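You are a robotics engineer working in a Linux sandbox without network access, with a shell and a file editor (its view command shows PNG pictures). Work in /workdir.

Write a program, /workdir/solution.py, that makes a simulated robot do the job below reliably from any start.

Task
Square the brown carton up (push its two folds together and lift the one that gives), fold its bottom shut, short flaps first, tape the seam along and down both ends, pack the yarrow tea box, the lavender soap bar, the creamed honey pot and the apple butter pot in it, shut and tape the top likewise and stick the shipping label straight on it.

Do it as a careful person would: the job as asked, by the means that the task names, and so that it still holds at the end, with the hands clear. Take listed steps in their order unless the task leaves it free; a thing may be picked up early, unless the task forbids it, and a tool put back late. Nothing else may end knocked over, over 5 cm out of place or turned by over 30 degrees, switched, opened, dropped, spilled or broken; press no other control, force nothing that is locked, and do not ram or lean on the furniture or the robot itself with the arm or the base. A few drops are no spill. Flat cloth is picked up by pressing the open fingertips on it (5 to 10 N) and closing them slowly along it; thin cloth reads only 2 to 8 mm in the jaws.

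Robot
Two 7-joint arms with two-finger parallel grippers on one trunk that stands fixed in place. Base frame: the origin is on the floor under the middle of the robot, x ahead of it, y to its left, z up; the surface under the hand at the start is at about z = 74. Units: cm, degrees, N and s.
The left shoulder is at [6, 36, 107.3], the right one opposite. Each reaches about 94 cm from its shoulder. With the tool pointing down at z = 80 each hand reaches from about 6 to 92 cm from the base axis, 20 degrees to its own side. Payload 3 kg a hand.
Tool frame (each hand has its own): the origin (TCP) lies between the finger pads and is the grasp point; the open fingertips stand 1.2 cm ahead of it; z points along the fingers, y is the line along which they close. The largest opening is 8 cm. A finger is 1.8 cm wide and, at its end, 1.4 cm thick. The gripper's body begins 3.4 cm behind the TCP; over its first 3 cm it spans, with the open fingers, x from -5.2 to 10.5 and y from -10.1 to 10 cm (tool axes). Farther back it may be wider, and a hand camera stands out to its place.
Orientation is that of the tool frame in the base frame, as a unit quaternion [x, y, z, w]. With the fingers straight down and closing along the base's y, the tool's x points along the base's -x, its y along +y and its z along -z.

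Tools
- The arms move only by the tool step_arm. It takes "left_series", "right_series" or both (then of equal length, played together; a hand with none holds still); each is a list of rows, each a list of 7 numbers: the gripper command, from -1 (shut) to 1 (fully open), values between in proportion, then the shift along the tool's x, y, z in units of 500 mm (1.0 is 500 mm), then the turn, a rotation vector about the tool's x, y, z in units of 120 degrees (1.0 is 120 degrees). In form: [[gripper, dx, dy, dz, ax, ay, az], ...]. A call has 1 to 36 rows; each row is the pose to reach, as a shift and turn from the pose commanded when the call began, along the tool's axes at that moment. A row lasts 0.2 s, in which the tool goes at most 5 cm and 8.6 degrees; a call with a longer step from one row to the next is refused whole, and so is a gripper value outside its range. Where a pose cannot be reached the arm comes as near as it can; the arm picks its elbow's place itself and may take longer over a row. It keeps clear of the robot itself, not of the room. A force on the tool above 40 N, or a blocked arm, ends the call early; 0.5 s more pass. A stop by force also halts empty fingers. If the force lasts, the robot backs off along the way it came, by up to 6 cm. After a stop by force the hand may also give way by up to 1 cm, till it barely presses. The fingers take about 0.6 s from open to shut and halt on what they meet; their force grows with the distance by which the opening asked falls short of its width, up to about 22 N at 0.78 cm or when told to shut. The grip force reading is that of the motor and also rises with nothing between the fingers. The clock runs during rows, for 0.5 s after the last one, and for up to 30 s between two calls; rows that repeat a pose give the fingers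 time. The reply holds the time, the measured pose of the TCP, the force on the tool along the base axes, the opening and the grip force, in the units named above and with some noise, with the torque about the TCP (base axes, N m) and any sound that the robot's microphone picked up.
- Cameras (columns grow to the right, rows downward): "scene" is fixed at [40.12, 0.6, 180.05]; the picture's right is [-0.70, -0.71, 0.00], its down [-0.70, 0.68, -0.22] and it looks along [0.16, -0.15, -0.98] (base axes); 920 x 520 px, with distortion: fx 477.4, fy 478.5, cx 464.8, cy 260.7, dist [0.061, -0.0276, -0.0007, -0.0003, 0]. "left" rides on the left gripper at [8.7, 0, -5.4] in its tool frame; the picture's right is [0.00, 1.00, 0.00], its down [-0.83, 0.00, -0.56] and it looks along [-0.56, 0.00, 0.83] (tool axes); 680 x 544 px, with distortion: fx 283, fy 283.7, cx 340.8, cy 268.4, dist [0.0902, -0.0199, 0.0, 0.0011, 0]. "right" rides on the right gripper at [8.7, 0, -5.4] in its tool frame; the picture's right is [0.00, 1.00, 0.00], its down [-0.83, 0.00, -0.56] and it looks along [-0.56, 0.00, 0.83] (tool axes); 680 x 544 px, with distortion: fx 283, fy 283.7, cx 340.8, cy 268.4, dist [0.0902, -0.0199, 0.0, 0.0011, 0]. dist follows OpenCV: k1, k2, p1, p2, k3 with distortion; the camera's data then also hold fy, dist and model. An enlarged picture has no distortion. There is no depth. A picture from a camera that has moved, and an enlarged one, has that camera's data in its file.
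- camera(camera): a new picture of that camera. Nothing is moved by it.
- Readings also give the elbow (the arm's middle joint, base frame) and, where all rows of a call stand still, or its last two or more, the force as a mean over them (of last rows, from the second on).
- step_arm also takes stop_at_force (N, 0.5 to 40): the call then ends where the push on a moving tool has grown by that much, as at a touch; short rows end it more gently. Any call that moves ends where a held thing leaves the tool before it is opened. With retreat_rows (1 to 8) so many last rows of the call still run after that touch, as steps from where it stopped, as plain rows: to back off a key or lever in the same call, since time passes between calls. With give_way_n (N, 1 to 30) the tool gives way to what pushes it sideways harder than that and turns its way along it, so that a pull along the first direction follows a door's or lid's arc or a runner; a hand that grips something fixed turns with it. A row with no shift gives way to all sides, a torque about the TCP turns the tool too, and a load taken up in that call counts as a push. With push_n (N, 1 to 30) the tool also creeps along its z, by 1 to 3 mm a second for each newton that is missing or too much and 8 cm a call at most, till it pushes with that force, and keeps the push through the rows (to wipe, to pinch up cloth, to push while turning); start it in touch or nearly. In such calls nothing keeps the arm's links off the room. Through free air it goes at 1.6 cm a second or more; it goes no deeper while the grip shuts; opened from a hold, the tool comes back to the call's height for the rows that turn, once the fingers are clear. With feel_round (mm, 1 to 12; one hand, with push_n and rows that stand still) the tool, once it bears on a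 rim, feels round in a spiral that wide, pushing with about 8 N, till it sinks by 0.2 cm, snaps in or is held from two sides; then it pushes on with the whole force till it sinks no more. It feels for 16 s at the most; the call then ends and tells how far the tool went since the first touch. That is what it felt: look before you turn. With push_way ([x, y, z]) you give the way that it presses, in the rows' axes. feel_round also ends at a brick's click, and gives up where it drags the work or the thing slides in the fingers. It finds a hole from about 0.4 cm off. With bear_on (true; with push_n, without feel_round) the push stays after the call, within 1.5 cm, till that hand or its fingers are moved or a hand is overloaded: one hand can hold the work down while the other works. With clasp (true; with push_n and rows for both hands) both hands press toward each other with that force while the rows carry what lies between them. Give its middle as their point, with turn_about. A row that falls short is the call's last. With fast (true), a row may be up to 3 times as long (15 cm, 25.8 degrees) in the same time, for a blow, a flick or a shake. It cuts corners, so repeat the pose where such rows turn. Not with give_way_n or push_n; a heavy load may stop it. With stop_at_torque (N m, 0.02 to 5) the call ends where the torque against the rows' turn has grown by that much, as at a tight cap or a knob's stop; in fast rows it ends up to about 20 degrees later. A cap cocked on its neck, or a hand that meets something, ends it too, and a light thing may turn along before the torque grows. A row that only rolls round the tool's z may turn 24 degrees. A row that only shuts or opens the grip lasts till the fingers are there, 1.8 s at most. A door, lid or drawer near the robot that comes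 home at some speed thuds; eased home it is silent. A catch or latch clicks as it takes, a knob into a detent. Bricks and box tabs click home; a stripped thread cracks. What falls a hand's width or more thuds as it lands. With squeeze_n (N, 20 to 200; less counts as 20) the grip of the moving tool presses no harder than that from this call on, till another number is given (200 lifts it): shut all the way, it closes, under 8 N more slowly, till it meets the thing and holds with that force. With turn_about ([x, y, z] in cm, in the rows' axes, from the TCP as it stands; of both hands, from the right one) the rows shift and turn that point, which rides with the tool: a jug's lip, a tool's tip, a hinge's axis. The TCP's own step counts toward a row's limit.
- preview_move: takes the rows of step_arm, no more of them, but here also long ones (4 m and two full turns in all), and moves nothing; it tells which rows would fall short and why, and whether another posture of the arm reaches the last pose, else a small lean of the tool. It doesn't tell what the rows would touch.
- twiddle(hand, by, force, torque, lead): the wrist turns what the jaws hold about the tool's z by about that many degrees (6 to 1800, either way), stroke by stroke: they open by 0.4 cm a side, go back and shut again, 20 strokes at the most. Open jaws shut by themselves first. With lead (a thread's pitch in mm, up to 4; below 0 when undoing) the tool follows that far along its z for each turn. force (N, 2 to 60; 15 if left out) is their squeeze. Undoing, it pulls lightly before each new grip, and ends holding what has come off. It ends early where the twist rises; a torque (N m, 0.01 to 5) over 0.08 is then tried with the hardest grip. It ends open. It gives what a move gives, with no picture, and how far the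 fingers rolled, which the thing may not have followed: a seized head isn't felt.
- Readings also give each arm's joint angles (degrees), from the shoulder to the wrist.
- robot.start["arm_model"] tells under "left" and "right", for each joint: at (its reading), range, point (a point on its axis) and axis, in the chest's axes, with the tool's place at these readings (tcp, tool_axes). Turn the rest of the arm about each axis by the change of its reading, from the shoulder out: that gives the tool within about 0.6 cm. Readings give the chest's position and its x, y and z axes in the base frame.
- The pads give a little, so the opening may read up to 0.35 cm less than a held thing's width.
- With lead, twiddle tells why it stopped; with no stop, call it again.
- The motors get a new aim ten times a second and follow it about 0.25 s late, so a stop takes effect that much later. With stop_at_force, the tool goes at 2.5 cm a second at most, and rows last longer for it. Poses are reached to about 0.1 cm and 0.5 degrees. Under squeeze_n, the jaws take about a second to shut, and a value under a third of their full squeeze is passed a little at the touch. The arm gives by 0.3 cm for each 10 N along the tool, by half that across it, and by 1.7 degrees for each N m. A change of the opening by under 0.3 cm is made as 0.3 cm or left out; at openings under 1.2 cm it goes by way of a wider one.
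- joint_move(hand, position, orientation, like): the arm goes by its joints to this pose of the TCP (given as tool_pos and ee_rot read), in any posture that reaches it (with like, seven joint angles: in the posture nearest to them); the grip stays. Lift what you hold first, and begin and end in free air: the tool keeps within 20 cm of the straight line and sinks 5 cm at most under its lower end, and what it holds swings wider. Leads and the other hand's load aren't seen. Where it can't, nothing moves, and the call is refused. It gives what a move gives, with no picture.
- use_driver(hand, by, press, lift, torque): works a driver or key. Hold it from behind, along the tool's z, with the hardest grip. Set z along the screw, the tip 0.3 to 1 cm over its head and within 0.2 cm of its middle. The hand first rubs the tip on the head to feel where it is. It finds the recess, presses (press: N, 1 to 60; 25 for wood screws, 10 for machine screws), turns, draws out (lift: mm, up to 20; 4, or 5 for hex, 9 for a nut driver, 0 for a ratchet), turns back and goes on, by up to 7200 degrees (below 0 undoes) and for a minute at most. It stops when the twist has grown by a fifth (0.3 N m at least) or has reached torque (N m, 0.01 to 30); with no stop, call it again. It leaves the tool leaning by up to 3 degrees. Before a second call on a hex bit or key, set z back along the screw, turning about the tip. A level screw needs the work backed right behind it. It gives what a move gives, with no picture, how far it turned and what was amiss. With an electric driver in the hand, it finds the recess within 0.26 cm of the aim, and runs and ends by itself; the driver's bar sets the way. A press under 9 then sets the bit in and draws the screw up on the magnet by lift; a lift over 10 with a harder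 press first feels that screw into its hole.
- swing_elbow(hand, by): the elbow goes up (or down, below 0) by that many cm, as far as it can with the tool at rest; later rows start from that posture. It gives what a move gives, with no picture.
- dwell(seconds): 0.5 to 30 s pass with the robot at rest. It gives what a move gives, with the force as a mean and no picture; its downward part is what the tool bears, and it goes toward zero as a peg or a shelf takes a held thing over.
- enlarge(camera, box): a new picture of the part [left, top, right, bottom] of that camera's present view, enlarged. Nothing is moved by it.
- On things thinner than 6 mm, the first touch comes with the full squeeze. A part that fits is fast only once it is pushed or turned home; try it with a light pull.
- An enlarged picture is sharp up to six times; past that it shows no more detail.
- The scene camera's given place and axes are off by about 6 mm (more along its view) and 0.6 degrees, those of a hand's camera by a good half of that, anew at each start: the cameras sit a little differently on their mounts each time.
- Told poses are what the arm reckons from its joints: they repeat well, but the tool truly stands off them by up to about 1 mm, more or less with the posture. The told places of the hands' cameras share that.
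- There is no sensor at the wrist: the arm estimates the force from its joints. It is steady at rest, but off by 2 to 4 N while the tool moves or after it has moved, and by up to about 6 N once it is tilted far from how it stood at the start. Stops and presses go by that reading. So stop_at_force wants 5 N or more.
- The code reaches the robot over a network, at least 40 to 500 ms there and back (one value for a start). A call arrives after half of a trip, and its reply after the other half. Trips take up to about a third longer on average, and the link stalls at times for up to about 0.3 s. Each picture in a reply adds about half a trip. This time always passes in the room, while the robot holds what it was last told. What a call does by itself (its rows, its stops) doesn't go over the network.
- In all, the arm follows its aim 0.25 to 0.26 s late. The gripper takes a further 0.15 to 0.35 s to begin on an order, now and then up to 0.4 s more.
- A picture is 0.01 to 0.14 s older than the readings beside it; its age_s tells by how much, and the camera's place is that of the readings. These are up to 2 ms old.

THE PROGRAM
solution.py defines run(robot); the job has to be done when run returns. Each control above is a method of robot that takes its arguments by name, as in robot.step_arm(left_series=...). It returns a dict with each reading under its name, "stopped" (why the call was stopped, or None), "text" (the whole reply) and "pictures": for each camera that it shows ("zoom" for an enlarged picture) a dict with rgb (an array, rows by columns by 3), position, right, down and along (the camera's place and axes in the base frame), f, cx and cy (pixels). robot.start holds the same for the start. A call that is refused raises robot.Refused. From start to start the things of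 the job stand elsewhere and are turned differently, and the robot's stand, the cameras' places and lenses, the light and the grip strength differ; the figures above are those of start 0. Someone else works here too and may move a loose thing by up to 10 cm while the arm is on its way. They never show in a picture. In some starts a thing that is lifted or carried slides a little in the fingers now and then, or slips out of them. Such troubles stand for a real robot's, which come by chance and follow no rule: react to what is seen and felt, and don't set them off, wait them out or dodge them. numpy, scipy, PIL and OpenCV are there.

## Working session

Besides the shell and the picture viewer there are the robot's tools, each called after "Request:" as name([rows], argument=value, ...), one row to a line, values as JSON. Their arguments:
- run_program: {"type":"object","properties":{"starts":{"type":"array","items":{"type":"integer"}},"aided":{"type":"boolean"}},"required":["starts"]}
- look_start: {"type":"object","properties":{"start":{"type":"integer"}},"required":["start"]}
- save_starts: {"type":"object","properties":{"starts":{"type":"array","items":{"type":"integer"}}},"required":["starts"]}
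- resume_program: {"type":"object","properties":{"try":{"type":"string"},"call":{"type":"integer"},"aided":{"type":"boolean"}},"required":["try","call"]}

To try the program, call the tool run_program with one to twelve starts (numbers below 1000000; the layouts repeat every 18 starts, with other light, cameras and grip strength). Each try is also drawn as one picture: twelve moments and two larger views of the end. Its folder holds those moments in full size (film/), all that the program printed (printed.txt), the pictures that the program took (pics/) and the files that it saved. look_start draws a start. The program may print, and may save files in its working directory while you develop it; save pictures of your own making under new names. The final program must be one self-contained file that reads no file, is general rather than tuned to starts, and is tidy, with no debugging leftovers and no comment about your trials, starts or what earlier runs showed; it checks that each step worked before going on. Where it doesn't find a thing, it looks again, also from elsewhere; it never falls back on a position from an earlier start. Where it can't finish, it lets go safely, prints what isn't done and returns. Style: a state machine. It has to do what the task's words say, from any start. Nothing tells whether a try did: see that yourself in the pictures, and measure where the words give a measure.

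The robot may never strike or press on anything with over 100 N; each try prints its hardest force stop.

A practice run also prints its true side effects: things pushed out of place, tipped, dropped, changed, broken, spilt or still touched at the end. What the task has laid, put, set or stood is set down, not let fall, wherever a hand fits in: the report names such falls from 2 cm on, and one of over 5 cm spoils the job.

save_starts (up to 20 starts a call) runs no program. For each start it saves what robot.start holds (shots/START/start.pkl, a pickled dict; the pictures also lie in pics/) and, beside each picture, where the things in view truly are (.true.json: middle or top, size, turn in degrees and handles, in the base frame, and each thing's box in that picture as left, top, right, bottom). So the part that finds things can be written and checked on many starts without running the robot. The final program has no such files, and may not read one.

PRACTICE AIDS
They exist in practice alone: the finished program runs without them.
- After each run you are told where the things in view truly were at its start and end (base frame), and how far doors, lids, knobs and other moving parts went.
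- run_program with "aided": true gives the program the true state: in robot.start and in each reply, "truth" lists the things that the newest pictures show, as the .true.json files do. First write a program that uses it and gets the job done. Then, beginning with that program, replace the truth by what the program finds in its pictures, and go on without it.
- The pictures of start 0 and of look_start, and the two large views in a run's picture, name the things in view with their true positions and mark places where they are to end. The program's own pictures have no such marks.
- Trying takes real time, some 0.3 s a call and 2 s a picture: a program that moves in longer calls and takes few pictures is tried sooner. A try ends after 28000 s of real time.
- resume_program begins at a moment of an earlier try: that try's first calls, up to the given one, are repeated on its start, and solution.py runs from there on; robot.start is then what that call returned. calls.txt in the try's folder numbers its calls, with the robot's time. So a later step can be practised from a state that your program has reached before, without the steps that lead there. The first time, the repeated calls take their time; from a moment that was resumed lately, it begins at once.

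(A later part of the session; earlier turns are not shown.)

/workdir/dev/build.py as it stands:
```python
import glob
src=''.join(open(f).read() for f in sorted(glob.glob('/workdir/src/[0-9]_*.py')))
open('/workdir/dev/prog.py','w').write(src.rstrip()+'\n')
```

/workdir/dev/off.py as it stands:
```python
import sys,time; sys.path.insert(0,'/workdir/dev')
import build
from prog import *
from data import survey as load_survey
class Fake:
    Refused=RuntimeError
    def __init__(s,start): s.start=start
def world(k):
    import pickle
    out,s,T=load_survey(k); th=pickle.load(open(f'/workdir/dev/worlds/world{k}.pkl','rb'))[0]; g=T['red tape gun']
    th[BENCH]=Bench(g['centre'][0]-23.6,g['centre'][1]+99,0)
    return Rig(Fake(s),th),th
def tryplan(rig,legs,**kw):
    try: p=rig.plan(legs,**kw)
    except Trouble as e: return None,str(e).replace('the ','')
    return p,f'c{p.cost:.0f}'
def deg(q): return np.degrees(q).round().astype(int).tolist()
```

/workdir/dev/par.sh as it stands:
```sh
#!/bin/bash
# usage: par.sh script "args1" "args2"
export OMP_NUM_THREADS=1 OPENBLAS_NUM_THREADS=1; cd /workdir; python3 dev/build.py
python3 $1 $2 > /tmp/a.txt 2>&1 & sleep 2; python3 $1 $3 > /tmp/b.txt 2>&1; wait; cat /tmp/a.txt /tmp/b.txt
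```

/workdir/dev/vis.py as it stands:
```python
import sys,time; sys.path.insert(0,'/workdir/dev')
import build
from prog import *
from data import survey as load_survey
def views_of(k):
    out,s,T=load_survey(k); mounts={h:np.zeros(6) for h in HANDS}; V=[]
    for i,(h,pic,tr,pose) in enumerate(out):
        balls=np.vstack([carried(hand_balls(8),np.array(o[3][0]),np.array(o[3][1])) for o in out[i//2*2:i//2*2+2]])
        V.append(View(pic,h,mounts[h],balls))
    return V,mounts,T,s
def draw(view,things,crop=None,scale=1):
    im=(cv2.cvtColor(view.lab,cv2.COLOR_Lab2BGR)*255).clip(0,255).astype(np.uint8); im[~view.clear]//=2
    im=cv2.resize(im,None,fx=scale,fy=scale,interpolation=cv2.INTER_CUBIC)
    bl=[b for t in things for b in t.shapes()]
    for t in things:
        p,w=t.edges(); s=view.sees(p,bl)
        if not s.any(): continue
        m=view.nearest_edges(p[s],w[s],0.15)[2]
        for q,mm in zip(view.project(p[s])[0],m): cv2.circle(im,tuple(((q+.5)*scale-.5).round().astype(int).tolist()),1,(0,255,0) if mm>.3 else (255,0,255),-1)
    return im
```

```bash
cd /workdir; cat src/1_base.py src/2_things.py 2>/dev/null || ls src
```

```text
"""Sets up the brown carton, packs it, tapes it shut and labels it, with two arms.

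The job is a state machine (class Job). Each state looks at the things it needs, works out the hands'
paths from what it saw, picks arm postures that keep clear of the room, moves, and checks the result.
Lengths are in cm, angles in degrees and forces in N, all in the robot's base frame.
"""
from collections import Counter
from contextlib import contextmanager
from dataclasses import dataclass, replace
from functools import lru_cache
from itertools import product
from typing import NamedTuple

import cv2
import numpy as np
from scipy.optimize import least_squares
from scipy.spatial.transform import Rotation

LEFT, RIGHT = HANDS = ("left", "right")
SIDE = {LEFT: 1, RIGHT: -1}
OTHER = {LEFT: RIGHT, RIGHT: LEFT}
X, Y, Z = np.eye(3)
TABLE = 74.0


class Trouble(Exception):
    """A step did not go as it should."""


class Blocked(Trouble):
    """A thing stands in the room, given as balls, that a move needs."""

    def __init__(self, name, balls):
        super().__init__(f"the {name} is in the way")
        self.name, self.balls = name, balls


class Moved(Trouble):
    """A thing is no longer where the move was planned for."""


class Lost(Trouble):
    """A thing is not where it ought to be."""


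# ------------------------------------------------------------------------------------------ geometry

def sin(degrees):
    return np.sin(np.radians(degrees))


def cos(degrees):
    return np.cos(np.radians(degrees))


def wrap(angle, period=360):
    return (angle + period / 2) % period - period / 2


def unit(v):
    return v / np.linalg.norm(v, axis=-1, keepdims=True)


def heading(yaw):
    return np.array([cos(yaw), sin(yaw), 0.0])


def yaw_of(v):
    return float(np.degrees(np.arctan2(v[1], v[0])))


def turn(axis, degrees):
    return Rotation.from_rotvec(axis * np.radians(degrees)).as_matrix()


def frame(z, x=None, y=None):
    """The axes, as columns, with this z and with x or y as near as can be to the given one."""
    z = unit(z)
    x = np.cross(y, z) if x is None else x - z * (x @ z)
    return np.column_stack([unit(x), np.cross(z, unit(x)), z])


def steps(first, last, size):
    """Even steps of at most this size, both ends included."""
    return np.linspace(first, last, int(np.ceil(abs(last - first) / size)) + 1)


class Pose(NamedTuple):
    p: np.ndarray
    R: np.ndarray

    @staticmethod
    def placing(tool_point, at, R):
        """The pose with these axes that brings a point of the tool to a place."""
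        return Pose(at - R @ tool_point, R)

    def moved(self, shift):
        return Pose(self.p + shift, self.R)

    def raised(self, height):
        return self.moved(height * Z)

    def turn_to(self, other):
        return Rotation.from_matrix(self.R.T @ other.R).as_rotvec(degrees=True)

    def rows_to(self, other, step, swing):
        far, wide = np.linalg.norm(other.p - self.p), np.linalg.norm(self.turn_to(other))
        return max(1, int(np.ceil(max(far / step, wide / swing))))

    def toward(self, other, share):
        swung = Rotation.from_rotvec(self.turn_to(other) * share, degrees=True).as_matrix()
        return Pose(self.p + (other.p - self.p) * share, self.R @ swung)


@lru_cache
def outline(half, round):
    """Points along the edges of a block of this half size, and the way the edge runs at each."""
    if round:
        rim = np.array([heading(yaw) for yaw in steps(0, 360, 40 / half[0])[1:]])
        return np.vstack([rim * half[0] + end * half[2] * Z for end in (1, -1)]), np.vstack([np.cross(Z, rim)] * 2)
    edges = [(np.roll([along, one * half[i - 2], two * half[i - 1]], i), np.eye(3)[i])
             for i in range(3) if half[i] > 0.6 for one, two in product((1, -1), repeat=2)
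             for along in steps(0.4 - half[i], half[i] - 0.4, 0.9)]
    return tuple(map(np.array, zip(*edges)))


class Block(NamedTuple):
    """A cuboid, which may be sheared a little, or a cylinder round its third axis."""
    centre: np.ndarray
    axes: np.ndarray
    half: np.ndarray
    round: bool = False

    @staticmethod
    def standing(place, yaw, size, foot=TABLE, round=False):
        return Block(np.array([place[0], place[1], foot + size[2] / 2]), turn(Z, yaw), np.array(size) / 2, round)

    def edges(self):
        points, ways = outline(tuple(self.half.round(3)), self.round)
        return self.centre + points @ self.axes.T, ways @ self.axes.T

    def distance(self, points):
        """How far the points are outside the block; below zero inside."""
        local = (points - self.centre) @ self.axes
        over = np.abs(local) - self.half
        if self.round:
            over = np.stack([np.hypot(local[..., 0], local[..., 1]) - self.half[0], over[..., 2]], -1)
        return np.linalg.norm(np.maximum(over, 0), axis=-1) + np.minimum(over.max(-1), 0)

    def hides(self, eye, points):
        """Which of the points lie behind the block, seen from the eye."""
        half = self.half * ([0.85, 0.85, 1] if self.round else 1) - 0.03
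        inverse = np.linalg.inv(self.axes)
        start, rays = inverse @ (eye - self.centre), inverse @ (points - eye).T + 1e-9
        one, two = (-half - start)[:, None] / rays, (half - start)[:, None] / rays
        enter, leave = np.minimum(one, two).max(0), np.maximum(one, two).min(0)
        return (enter < leave) & (enter < 1) & (leave > 0)


# -------------------------------------------------------------------------------- shapes of the things

LENGTH, WIDTH, WALL, FLAP, CARD, TAPE = 24.0, 17.0, 10.1, 8.6, 0.35, 4.8
LYING, INVERTED, UPRIGHT = "lying", "bottom up", "upright"


@dataclass(frozen=True)
class Thing:
    x: float
    y: float
    yaw: float
    FITTED, ANGLES = ("x", "y", "yaw"), ()
    PLAIN = 0.5  # the mean merit of its edges in a picture that shows it

    @property
    def place(self):
        return np.array([self.x, self.y, 0.0])

    @property
    def ahead(self):
        return heading(self.yaw)

    @property
    def aside(self):
        return heading(self.yaw + 90)

    def at(self, ahead, aside, z):
        return self.place + ahead * self.ahead + aside * self.aside + z * Z

    def spots(self, aheads, asides, z):
        return np.array([self.at(ahead, aside, z) for ahead, aside in product(aheads, asides)])

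    def shapes(self):
        """The blocks whose edges show in a picture."""
        return self.blocks()

    def edges(self):
        return tuple(map(np.vstack, zip(*(block.edges() for block in self.shapes()))))

    def toward(self, goal, share):
        return replace(self, **{name: getattr(self, name) + share * (getattr(goal, name) - getattr(self, name))
                                for name in ("x", "y", "yaw")})

    def way_to(self, goal, step=1.5, swing=4):
        count = max(np.linalg.norm(goal.place - self.place) / step, abs(goal.yaw - self.yaw) / swing, 1)
        return [self.toward(goal, share) for share in steps(0, 1, 1 / count)]

    def put(self, place, **changes):
        return replace(self, x=place[0], y=place[1], **changes)

    def balls(self, radius=0.0):
        """Balls along its edges."""
        points = self.edges()[0]
        return np.c_[points, np.full(len(points), radius)]

    def is_near(self, other, far, wide, period=180):
        return np.linalg.norm(self.place - other.place) < far and abs(wrap(self.yaw - other.yaw, period)) < wide


@dataclass(frozen=True)
class Carton(Thing):
    """Lying, its place is the middle of the wall that it lies on, and it heads to the fold that gives.
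    Standing, its place is its middle, and it heads along the seam, away from the robot.
    The four upper flaps are at 0 in line with their walls and at 90 when shut."""
    stance: str = LYING
    corner: float = 2.0
    right: float = 0.0
    far: float = 0.0
    left: float = 0.0
    near: float = 0.0
    sealed: bool = False
    PLAIN = 0.33

    @property
    def ANGLES(self):
        return ("corner",) if self.sealed or self.stance == LYING else ("corner", "right", "far", "left", "near")

    def variants(self, name):
        """The carton with one of its angles at each value that it can have."""
        spans = {"corner": (2, 122, 4) if self.stance == LYING else (75, 105, 5),
                 "right": (-78, 60, 6), "left": (-78, 60, 6)}
        return [replace(self, **{name: angle}) for angle in steps(*spans.get(name, (-78, 108, 6)))]

    def lines_up_with(self, site):
        """Whether it stands as near the site as pushes on its long flaps can bring it."""
        return abs((self.place - site.place) @ self.aside) < 3 and abs(self.yaw - site.yaw) < 8

    def tint(self):
        if self.sealed:
            return "orange", self.spots(steps(-10.5, 10.5, 3), (-1.2, 0), self.lid)
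        return "brown", np.array([block.centre for block in self.blocks()])

    @property
    def rim(self):
        return TABLE + WALL + (FLAP if self.stance == INVERTED else 0.2)

    @property
    def lid(self):
        return self.rim + CARD / 2

    def blocks(self):
        if self.sealed:
            body = Block.standing(self.place, self.yaw, (LENGTH + 2 * CARD, WIDTH + 2 * CARD, self.rim - TABLE))
            return [body._replace(axes=np.column_stack([self.ahead, heading(self.yaw + self.corner), Z])),
                    Block.standing(self.place, self.yaw, (LENGTH, TAPE, 0.06), self.lid - 0.06)]
        one, two, up = (self.ahead, Z, -self.aside) if self.stance == LYING else (self.ahead, self.aside, Z)
        long, short = LENGTH * one, WIDTH * (cos(self.corner) * one + sin(self.corner) * two)
        first = self.at(0, 0, TABLE + CARD) if self.stance == LYING else self.at(0, 0, self.rim - WALL / 2) - short / 2
        folds = first - long / 2 + np.array([0 * long, long, long + short, short])
        panels = []
        for i, angle in enumerate((self.right, self.far, self.left, self.near)):
            span = folds[(i + 1) % 4] - folds[i]
            along, half, high = unit(span), np.linalg.norm(span) / 2, WALL / 2 - CARD * (i % 2)
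            out = np.cross(along, up)
            middle = folds[i] + span / 2 + out * CARD / 2
            panels.append(Block(middle, np.column_stack([along, up, out]), np.array([half, WALL / 2, CARD / 2])))
            for end, bend in ((1, angle), (-1, 90 * (self.stance == UPRIGHT))):
                way = end * up * cos(bend) - out * sin(bend)
                face = end * up * sin(bend) + out * cos(bend)
                hinge = middle + end * high * up - out * CARD / 2
                panels.append(Block(hinge + way * FLAP / 2 + face * CARD / 2, np.column_stack([along, way, face]),
                                    np.array([half - 0.35, FLAP / 2, CARD / 2])))
        return panels


class Kind(NamedTuple):
    """One of the goods: its looks, how it is held, and its place in the carton."""
    size: tuple
    colour: str
    depth: float        # of the grasp under its top
    off_centre: float   # of the grasp, toward the hand's camera
    lean: float         # of the hand, which keeps its camera off the carton's wall
    aside: float        # of its place from the carton's middle
    rests_on: str = ""

    @property
    def round(self):
        return self.size[0] == self.size[1]


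TEA, SOAP, HONEY, APPLE = "yarrow tea box", "lavender soap bar", "creamed honey pot", "apple butter pot"
KINDS = {
    TEA: Kind((9.5, 5.2, 3.6), "green", 0.8, 3.0, 15, 3.3),
    SOAP: Kind((8.0, 5.0, 2.6), "purple", 0.7, 2.3, 15, 3.5, TEA),
    HONEY: Kind((5.4, 5.4, 4.1), "yellow", 0.5, 0.0, 19, -5.0),
    APPLE: Kind((5.4, 5.4, 4.1), "red", 0.8, 0.0, 19, -5.0, HONEY),
}
CARTON, GUN, FEEDER, LEAFLET, BENCH = "carton", "tape gun", "label feeder", "leaflet", "bench"


@dataclass(frozen=True)
class Good(Thing):
    name: str
    foot: float = TABLE

    @property
    def kind(self):
        return KINDS[self.name]

    @property
    def FITTED(self):
        return ("x", "y") if self.kind.round else Thing.FITTED

    @property
    def top(self):
        return self.foot + self.kind.size[2]

    def blocks(self):
        return [Block.standing(self.place, self.yaw, self.kind.size, self.foot, self.kind.round)]

    def shapes(self):
        length, width, _ = self.kind.size
        if self.kind.round:
            return [Block.standing(self.place, 0, (length, width, 0.1), self.top - 0.1, True)]
        return self.blocks() + [Block.standing(self.place, self.yaw, (length, 0.72 * width, 0.1), self.top - 0.05)]

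    def tint(self):
        if self.kind.round:
            return self.kind.colour, self.at(0, 0, self.top) + [2.2 * heading(yaw) for yaw in range(0, 360, 45)]
        return self.kind.colour, self.spots((-3, -1, 1, 3), np.array([-0.44, 0.44]) * self.kind.size[1], self.top)


class HeldGood(Good):
    @property
    def FITTED(self):
        return super().FITTED + ("foot",)


@dataclass(frozen=True)
class Label(Thing):
    """Heads from its barcode end, which hangs over the feeder's edge, to its other end."""
    z: float = TABLE + 7.5
    LENGTH, WIDTH = 11.4, 7.6

    def blocks(self):
        return [Block.standing(self.place, self.yaw, (self.LENGTH, self.WIDTH, 0.1), self.z - 0.1)]

    def tint(self):
        return "white", self.spots((-4.5, -1.5, 1.5, 4.5), (-3.3, 3.3), self.z)


@dataclass(frozen=True)
class Feeder(Label):
    """The feeder with the label on it; its place is the label's."""

    def blocks(self):
        return super().blocks() + [Block.standing(self.at(2.6, 0, 0), self.yaw, (11.8, 12.0, 7.4))]


@dataclass(frozen=True)
class Gun(Thing):
    """Heads from its handle to its roller. It lies on its side plate, unless a fall has rolled it over."""
    roll: int = 0
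    PLAIN = 0.42
    ON_EDGE, FLIPPED = 90, 180
    RESTS = {0: (2.9, 0), ON_EDGE: (4.6, 6.8), FLIPPED: (2.7, 3.7)}  # the height of its middle, and its handle's dip

    def part(self, middle, size=(0, 0, 0), round=False):
        height, dip = self.RESTS[self.roll]
        axes = turn(Z, self.yaw) @ turn(Y, -dip) @ turn(X, self.roll)
        return Block(self.at(0, 0, TABLE + height) + axes @ middle, axes, np.array(size) / 2, round)

    def on_handle(self, ahead):
        return self.part((ahead, -1.7, 0)).centre

    def blocks(self):
        return [self.part((-8.9, -1.7, 0), (13.0, 2.0, 3.0)), self.part((3.5, 0.85, 0), (10.9, 10.9, 4.8), True),
                self.part((14.0, -4.9, 0), (2.4, 2.4, 5.2), True)]

    def shapes(self):
        hub, plate = self.part((3.5, 0.85, 0), (7.6, 7.6, 4.9), True), self.part((1.25, -0.7, -2.75), (10.5, 5.8, 0.3))
        return self.blocks() + [hub] + [plate] * (self.roll > 0)

    def tint(self):
        hub = [self.part((ahead, aside, 2.4)).centre for ahead, aside in product((1.8, 5.2), (-0.9, 2.6))]
        return "red", np.array([self.on_handle(ahead) for ahead in (-14, -11, -8, -5)] + hub * (self.roll == 0))


@dataclass(frozen=True)
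class Leaflet(Thing):
    """Leans back from the middle of its foot, the way it heads."""
    WIDTH, SLOPE, LEAN = 42.0, 30.3, 29.2

    def blocks(self):
        way = cos(self.LEAN) * Z + sin(self.LEAN) * self.ahead
        axes = np.column_stack([self.aside, way, np.cross(self.aside, way)])
        half = np.array([self.WIDTH / 2, self.SLOPE / 2, 0.1])
        return [Block(self.at(0, 0, TABLE) + way * self.SLOPE / 2, axes, half)]

    def tint(self):
        return "white", self.spots([1.5 * sin(self.LEAN)], steps(-19, 19, 4), TABLE + 1.5 * cos(self.LEAN))


@dataclass(frozen=True)
class Bench(Thing):
    """Its place is the left end of its front edge. The strip at its back holds stores and is kept clear of."""

    def blocks(self):
        return [Block.standing(self.at(30, -50, 0), self.yaw, (200, 300, 20), TABLE - 20.5),
                Block.standing(self.at(70, -50, 0), self.yaw, (30, 300, 18))]
```

```bash
cd /workdir; time dev/par.sh dev/dry.py "15 0 1" "13 14 8" 2>&1 | tail -40
```

```text
15 105s calls 306 looks 65 T927 [(67, -19, -90), (62, -13, 60), (62, -13, 20)] OK make_room SLIDE yarr c2,make_room c2 yarr,make_room SLIDE lave !creamed honey pot is in way,make_room c1 crea,make_room SLIDE lave !yarrow tea box is in way,make_room c1 yarr,make_room SLIDE lave !yarrow tea box is in way,make_room c1 yarr,make_room SLIDE lave !carton is in way,move_aside c11,make_room SLIDE lave c5,make_room c2 lave
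0 68s calls 257 looks 50 T816 [(58, -22, -90), (57, -21, 60), (59, -24, 20)] OK make_room c1 yarr,make_room c1 appl
1 65s calls 244 looks 47 T783 [(54, -16, -90), (57, -21, 60), (57, -21, 20)] OK make_room c1 yarr
13 64s calls 253 looks 49 T809 [(58, -16, -90), (57, -21, 60), (57, -21, 20)] OK make_room SLIDE yarr c1,make_room c1 lave
14 60s calls 263 looks 52 T828 [(63, -25, -90), (54, -21, 60), (56, -24, 20)] OK make_room c1 yarr,make_room SLIDE lave c1,make_room c1 appl,pack c22 lave
8 64s calls 252 looks 45 T805 [(58, -25, -90), (49, -29, 60), (49, -29, 20)] OK make_room c1 yarr
real	3m58.404s
user	6m56.188s
sys	0m6.028s
```

```bash
cd /workdir; cat src/3_vision.py
```

```text
# -------------------------------------------------------------------------------------------- vision

BALL_SURFACE = unit(np.array([point for point in product((-1, 0, 1), repeat=3) if any(point)], float))
BINS = 8
COARSE, FINE = 1.1, 0.3
LENGTHS = ("x", "y", "foot")
PALM_IN_VIEW = 0.77  # the tangent of the angle under the camera's axis from which its own gripper fills the picture


def balanced(rgb, clear):
    """The picture in Lab colours, with the cast and brightness that give its wood and card their usual brown."""
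    red, green, blue = np.moveaxis(rgb, -1, 0)
    brown = clear & (red > 1.12 * green) & (red < 1.7 * green) & (green > 1.12 * blue)
    gain = np.float32([0.57, 0.44, 0.31]) / np.median(rgb[brown], 0) if brown.mean() > 0.05 else 1
    return cv2.cvtColor(np.minimum(cv2.GaussianBlur(rgb, (0, 0), 0.9) * gain, 1), cv2.COLOR_RGB2Lab)


def widened(image, size):
    return cv2.dilate(image, np.ones((size, size)))


def colour_masks(lab):
    light, a, b = np.moveaxis(lab, -1, 0)
    hue, chroma = np.degrees(np.arctan2(b, a)), np.hypot(a, b)
    vividness = chroma / (light + 16)
    gold = (hue < 110) & (vividness > np.where(hue > 71, 0.5, 0.58)) & (hue > 63)
    return {"brown": (hue > 52) & (hue < 92) & (chroma > 7),
            "red": (hue > 10) & (hue < 50) & (chroma > 18),
            "green": (hue > 108) & (hue < 185) & (chroma > 9),
            "purple": (hue > -90) & (hue < 15) & (chroma > 8),
            "white": (light > 57) & (chroma < 19),
            "orange": (hue > 50) & (hue < 90) & (vividness > 0.5),
            "yellow": np.where(light > 57, (chroma < 19) | (hue > 80), gold)}


class View:
    """A hand camera's picture without distortion, with its colours, its edges and the parts that the robot covers."""

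    def __init__(self, picture, mount, robot_balls):
        self.mount = mount
        axes = np.column_stack([picture[way] for way in ("right", "down", "along")])
        self.told = Pose(np.array(picture["position"]), axes)
        self.lens = np.array([[picture["f"], 0, picture["cx"]], [0, picture["fy"], picture["cy"]], [0, 0, 1]])
        taken = picture["rgb"].astype(np.float32) / 255
        rgb, inside = (cv2.undistort(image, self.lens, np.array(picture["dist"]))
                       for image in (taken, np.ones(taken.shape[:2], np.uint8)))
        inside[int(picture["cy"] + PALM_IN_VIEW * picture["fy"]):] = 0
        for ball in robot_balls:
            pixels, depth = self.project(ball[:3] + 1.15 * ball[3] * BALL_SURFACE)
            if depth.min() > 0.5:
                cv2.fillConvexPoly(inside, cv2.convexHull(pixels.astype(np.int32)), 0)
        self.clear = cv2.erode(inside, np.ones((9, 9)), borderValue=0) > 0
        self.lab = balanced(rgb, self.clear)
        self.colours = colour_masks(self.lab)
        across, down = (cv2.Sobel(self.lab, -1, *way) * np.float32([1, 1.5, 1.5]) / 8 for way in ((1, 0), (0, 1)))
        pairs = (across, across), (across, down), (down, down)
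        self.tensor = np.dstack([(a * b).sum(2) * self.clear for a, b in pairs])
        edges = [self.merit(self.strength(self.tensor, np.float32(heading(180 * i / BINS)))) for i in range(BINS)]
        self.near_edges = {grain: np.array([cv2.GaussianBlur(widened(edge, size), (0, 0), size / 4) for edge in edges])
                           for grain, size in ((COARSE, 7), (FINE, 3))}

    @property
    def camera(self):
        tilt = Rotation.from_rotvec(self.mount[3:], degrees=True).as_matrix()
        return Pose(self.told.p + self.told.R @ self.mount[:3], self.told.R @ tilt)

    def project(self, points):
        camera = self.camera
        seen = ((points - camera.p).reshape(-1, 3) @ (camera.R @ self.lens.T)).reshape(points.shape)
        return seen[..., :2] / np.maximum(seen[..., 2:], 0.1), seen[..., 2]

    def on_level(self, pixels, z):
        rays = np.c_[pixels, np.ones(len(pixels))] @ np.linalg.inv(self.lens).T @ self.camera.R.T
        return self.camera.p + rays * (z - self.camera.p[2]) / np.minimum(rays[:, 2:], -0.05)

    def index(self, pixels):
        return tuple(np.clip(pixels[..., 1 - i] + 0.5, 0, self.clear.shape[i] - 1).astype(int) for i in (0, 1))

    def sees(self, points, blocks):
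        seen, eye = self.clear[self.index(self.project(points)[0])], self.camera.p
        for block in blocks:
            seen[seen] = ~block.hides(eye, points[seen])
        return seen

    def across(self, points, ways):
        """The pixels of the points of an edge, the way across the edge there, and the pixels to a cm."""
        pixels, depth = self.project(points)
        along = self.project(points + 0.1 * ways)[0] - pixels + 1e-9
        return pixels, unit(along[..., ::-1] * [1, -1]), self.lens[0, 0] / np.maximum(depth, 0.1)

    @staticmethod
    def strength(tensor, normal):
        """How sharply the colour changes across this way, less what it changes along it."""
        a, b = normal[..., 0], normal[..., 1]
        across = tensor[..., 0] * a * a + 2 * tensor[..., 1] * a * b + tensor[..., 2] * b * b
        return np.sqrt(np.maximum(across - 4 * (tensor[..., 0] + tensor[..., 2] - across), 0))

    @staticmethod
    def merit(strength):
        return np.clip((strength - 0.5) / (strength + 1.0) * 1.3, 0, 1)

    def nearest_edges(self, points, ways, reach):
        """For each point, the best edge of the picture within reach: its pixel, the way across it and its merit."""
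        pixels, normals, scale = self.across(points, ways)
        shares = np.linspace(-1, 1, 21)
        spans = normals * (reach * scale + 1)[:, None]
        line = (pixels[:, None] + shares[:, None] * spans[:, None]).astype(np.float32)
        strength = self.strength(cv2.remap(self.tensor, line, None, cv2.INTER_LINEAR), normals[:, None])
        peak = (strength[:, 1:-1] >= strength[:, :-2]) & (strength[:, 1:-1] > strength[:, 2:])
        merit = self.merit(strength[:, 1:-1]) * peak * (1 - 0.7 * shares[1:-1] ** 2)
        return line[np.arange(len(line)), merit.argmax(1) + 1], normals, merit.max(1)

    def shows(self, colour, points, spread, blocks):
        """Which of the points are in sight and have this colour within so many pixels."""
        shown = widened(np.uint8(self.colours[colour] & self.clear), spread)[self.index(self.project(points)[0])] > 0
        shown[shown] = self.sees(points[shown], blocks)
        return shown


def matches(thing, views, others, reach):
    """For each view that shows the thing: which of its edge points are in sight, and the picture's edges near them."""
    points, ways = thing.edges()
    for view in views:
        seen = view.sees(points, thing.shapes() + others)
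        if seen.any():
            yield view, seen, *view.nearest_edges(points[seen], ways[seen], reach)


def merits(thing, views, others, reach=0.15):
    return np.concatenate([[], *(match[-1] for match in matches(thing, views, others, reach))])


def support(thing, views, others, reach=0.15):
    return (merits(thing, views, others, reach) - 0.25).sum()


def refine(things, views, others, reaches=(0.6, 0.3, 0.15), mounts=()):
    """Moves the things, and the cameras on the given mounts, until their edges lie on the pictures' edges."""
    for reach in reaches:
        found = [list(matches(thing, views, others + shapes_of(dict(enumerate(things)), [index]), reach))
                 for index, thing in enumerate(things)]
        start = np.array(mounts)

        def changed(change):
            values = iter(change)
            for mount, was in zip(mounts, start):
                mount[:] = was + [next(values) for _ in was]
            return [replace(thing, **{name: getattr(thing, name) + next(values) * (1 if name in LENGTHS else 6)
                                      for name in thing.FITTED + thing.ANGLES}) for thing in things]

        def misses(change):
            parts = [change, 3 * (start.ravel() + change[:start.size])]
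            for thing, own in zip(changed(change), found):
                points = thing.edges()[0]
                parts += [((view.project(points[seen])[0] - pixels) * normals).sum(1) * merit
                          for view, seen, pixels, normals, merit in own]
            return np.concatenate(parts)

        count = start.size + sum(len(thing.FITTED + thing.ANGLES) for thing in things)
        things = changed(least_squares(misses, np.zeros(count), loss="soft_l1", f_scale=0.3 + 2 * reach, max_nfev=4).x)
    return things


def candidates(guess, views, others, far, wide, grain):
    """The places and turns, within these bounds of the guess, where the thing's colour and edges agree best with
    the views, as (score, thing), best first."""
    grid = guess.place + [(x, y, 0) for x, y in product(steps(-far[0], far[0], grain), steps(-far[1], far[1], grain))]
    (points, ways), (colour, spots), shapes = guess.edges(), guess.tint(), guess.shapes()
    in_sight = [np.flatnonzero(~np.any([block.hides(view.camera.p, points) for block in shapes], 0)) for view in views]
    ranked = []
    for yaw in steps(-wide, wide, 70 * grain / np.linalg.norm((points - guess.place)[:, :2], axis=1).max()):
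        R = turn(Z, yaw)
        probes = grid[:, None] + (spots - guess.place) @ R.T
        places = grid[np.max([view.shows(colour, probes, 7, others) for view in views], 0).mean(1) > 0.5]
        score = np.zeros(len(places))
        for view, seen in zip(views, in_sight):
            some = seen[::1 + len(seen) // 70]
            pixels, normals, _ = view.across(places[:, None] + (points[some] - guess.place) @ R.T, ways[some] @ R.T)
            bins = np.rint(np.arctan2(normals[..., 1], normals[..., 0]) / np.pi * BINS).astype(int) % BINS
            rows, columns = view.index(pixels)
            score += ((view.near_edges[grain][bins, rows, columns] - 0.3) * view.clear[rows, columns]).mean(1)
        ranked += [(score[i], guess.put(places[i], yaw=guess.yaw + yaw)) for i in np.argsort(-score)[:50]]
    return sorted(ranked, key=lambda entry: -entry[0])


def distinct(ranked, count):
    best = []
    for _, thing in ranked:
        if len(best) < count and not any(thing.is_near(other, 1.6, 15, 360) for other in best):
            best.append(thing)
    return best


def is_in_sight(thing, views, others):
    """Whether a view from near by would show all of the thing."""
    spots = thing.tint()[1]
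    return any(view.sees(spots, others).all() and view.project(spots)[1].max() < 45 for view in views)


def is_there(thing, views, others, reach=0.15):
    """Whether enough of the thing is in sight, with its colour and its edges, and no other is known to be there."""
    colour, spots = thing.tint()
    if any(block.distance(spots).mean() < 0.5 for block in others):
        return False
    tinted = np.max([view.shows(colour, spots, 3, others) for view in views], 0)
    merit = merits(thing, views, others, reach)
    return tinted.mean() > 0.45 and len(merit) >= 12 and merit.mean() > thing.PLAIN


def settle(thing, views, others, angles):
    """Fits the thing, from the best value of each of the named angles on; one that does not show stays as it is."""
    for name in angles:
        thing = max([thing, *thing.variants(name)], key=lambda variant: support(variant, views, others, 0.5)
                    - min(0.5 * abs(getattr(variant, name) - getattr(thing, name)), 8))
    return refine([thing], views, others)[0]


def locate(guess, views, others, far=(12, 12), wide=30, reach=0.15, angles=()):
    """The thing as the views show it, or None."""
    wide *= "yaw" in guess.FITTED
    rough = distinct(candidates(guess, views, others, far, wide, COARSE), 12)
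    close = [entry for start in rough for entry in candidates(start, views, others, (0.9, 0.9), min(wide, 8), FINE)[:1]]
    close.sort(key=lambda entry: -entry[0])
    fits = [settle(start, views, others, angles) for start in [guess] + distinct(close, 3)]
    fits = [fit for fit in fits if is_there(fit, views, others, reach)]
    return max(fits, key=lambda fit: support(fit, views, others, reach), default=None)


def tape_shows(carton, views):
    """Whether tape lies along the carton's seam and runs down both of its ends."""
    seam = carton.spots(steps(-11, 11, 2), [0], carton.lid)
    ends = [np.array([carton.at(end * (LENGTH / 2 + CARD), 0, carton.lid - down) for down in (1, 2, 3)])
            for end in (1, -1)]
    return all(np.max([view.shows("orange", spots, 3, carton.blocks()) for view in views], 0).mean() > 0.9
               for spots in (seam, *ends))


def find_bench(views):
    """The bench, from the red strip along its front edge."""
    pieces = []
    for view in views:
        labels = cv2.connectedComponents((view.colours["red"] & view.clear).astype(np.uint8))[1]
        for label in np.flatnonzero(np.bincount(labels.ravel())[1:] > 300) + 1:
            pieces.append(view.on_level(np.argwhere(labels == label)[:, ::-1], TABLE))
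    pieces = [points for points in pieces if np.ptp(points[:, 1]) > 8 * np.std(points[:, 0]) + 3]
    if not pieces:
        return None
    line = np.median(max(pieces, key=lambda points: np.ptp(points[:, 1]))[:, 0])
    points = np.vstack(pieces)
    points = points[np.abs(points[:, 0] - line) < 2]
    return Bench(line - 1.3, np.percentile(points[:, 1], 99.8), 0)


def shapes_of(things, but=()):
    return [block for name, thing in things.items() if name not in (BENCH, *but) for block in thing.shapes()]


def search_bench(name, bench, views, others, reach=0.15):
    """Looks for a thing all over the bench."""
    x, y = bench.x + 28, -20
    if name in KINDS:
        return locate(Good(x, y, 0, name), views, others, (27, 65), 90, reach)
    guess, far, wide = {LEAFLET: (Leaflet(x + 14, y, 0), (16, 35), 35),
                        GUN: (Gun(x, y, 0), (26, 65), 180),
                        FEEDER: (Feeder(x + 8, y, 0), (20, 65), 90),
                        CARTON: (Carton(x - 4, y, -90), (16, 30), 45)}[name]
    return locate(guess, views, others, far, wide, reach)


def survey(views, mounts):
    """Finds the things on the bench, and with their help how the cameras sit on their mounts."""
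    things = {}
    for reach in (0.6, 0.15):
        bench, guesses, things = find_bench(views), things, {}
        if bench is None:
            return {}
        for name in (LEAFLET, GUN, FEEDER, TEA, SOAP, APPLE, HONEY, CARTON):
            others = shapes_of(things)
            thing = name in guesses and locate(guesses[name], views, others, (2, 2), 10)
            thing = thing or search_bench(name, bench, views, others, reach)
            if thing:
                things[name] = thing
        fits = refine(list(things.values()), views, [], (0.9, 0.6, 0.4, 0.25, 0.15), list(mounts.values()))
        things = dict(zip(things, fits))
    return {**things, BENCH: bench}
```

```bash
cd /workdir; cat dev/relook.py; cat dev/tsurvey.py; cat dev/stub.py; (OMP_NUM_THREADS=1 timeout 500 python3 dev/tsurvey.py 3 11 > /tmp/a.txt 2>&1 &) ; OMP_NUM_THREADS=1 timeout 500 python3 dev/relook.py 065_start83 2>&1 | tail -30; cat /tmp/a.txt
```

```text
# replays the logged looks of goods with the present code
import sys; sys.path.insert(0,'/workdir/dev')
from looks import *
import re as regex
n=bad=0
for d in sys.argv[1:]:
    for l in open(f'runs/{d}/log.txt'):
        m=regex.match(r'  look (\d+) (yarrow|lavend|creame|apple |tape g|label )',l)
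        if not m: continue
        V,r=load(d,int(m[1])); name=[k for k in r['things'] if k.startswith(m[2])][0]; g=r['things'][name]; tr=true_thing(name,r['T'],g)
        f=locate(g,V,shapes_of(r['things'],[name])); n+=1
        if tr and (not f or not f.is_near(tr,.7,3 if 'yaw' in g.FITTED else 999)): bad+=1; print(d,m[1],name,short(f),'|',short(tr),'| was',l.strip()[-60:])
print(n,bad)
import sys,pickle; sys.path.insert(0,'/workdir/dev')
from vis import *
TN={GUN:('red tape gun',0),FEEDER:('shipping label',90),CARTON:('brown carton',0),LEAFLET:('carton leaflet',90),**{n:(n,0) for n in KINDS}}
for k in map(int,sys.argv[1:]):
    V,mounts,T,s=views_of(k); t0=time.time(); th=survey(V,mounts); row=[]
    for n,(tn,dy) in TN.items():
        if n not in th: row.append(n[:5]+' MISSING'); continue
        f=th[n]; oth=[x for m,t in th.items() if m not in(n,BENCH) for x in t.shapes()]; q=merits(f,V,oth).mean()
        if tn not in T: row.append(f'{n[:4]} q{q:.2f}'); continue
        c=np.array(T[tn]['centre'])-(9.65*f.ahead if n==LEAFLET else 0); d=f.place-c
        row.append(f"{n[:4]} {d@f.ahead:+.2f} {d@f.aside:+.2f}"+('' if n in(HONEY,APPLE) else f" {wrap(f.yaw-T[tn]['yaw']-dy,180 if n in KINDS else 360):+.1f}")+f" q{q:.2f}")
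    g=T['red tape gun']['centre']; print(k,f'{time.time()-t0:.0f}s B{th[BENCH].x-g[0]+24:+.1f} {th[BENCH].y-g[1]-99:+.1f}',' | '.join(row),flush=True)
    pickle.dump((th,mounts),open(f'/tmp/world{k}.pkl','wb'))
import sys; sys.path.insert(0,'/workdir/dev')
import wrap
def run(robot): wrap.run(robot,HELP=False)
15 0
Traceback (most recent call last):
  File "/workdir/dev/tsurvey.py", line 5, in <module>
    V,mounts,T,s=views_of(k); t0=time.time(); th=survey(V,mounts); row=[]
                 ~~~~~~~~^^^
  File "/workdir/dev/vis.py", line 9, in views_of
    V.append(View(pic,h,mounts[h],balls))
             ~~~~^^^^^^^^^^^^^^^^^^^^^^^
TypeError: View.__init__() takes 4 positional arguments but 5 were given
```

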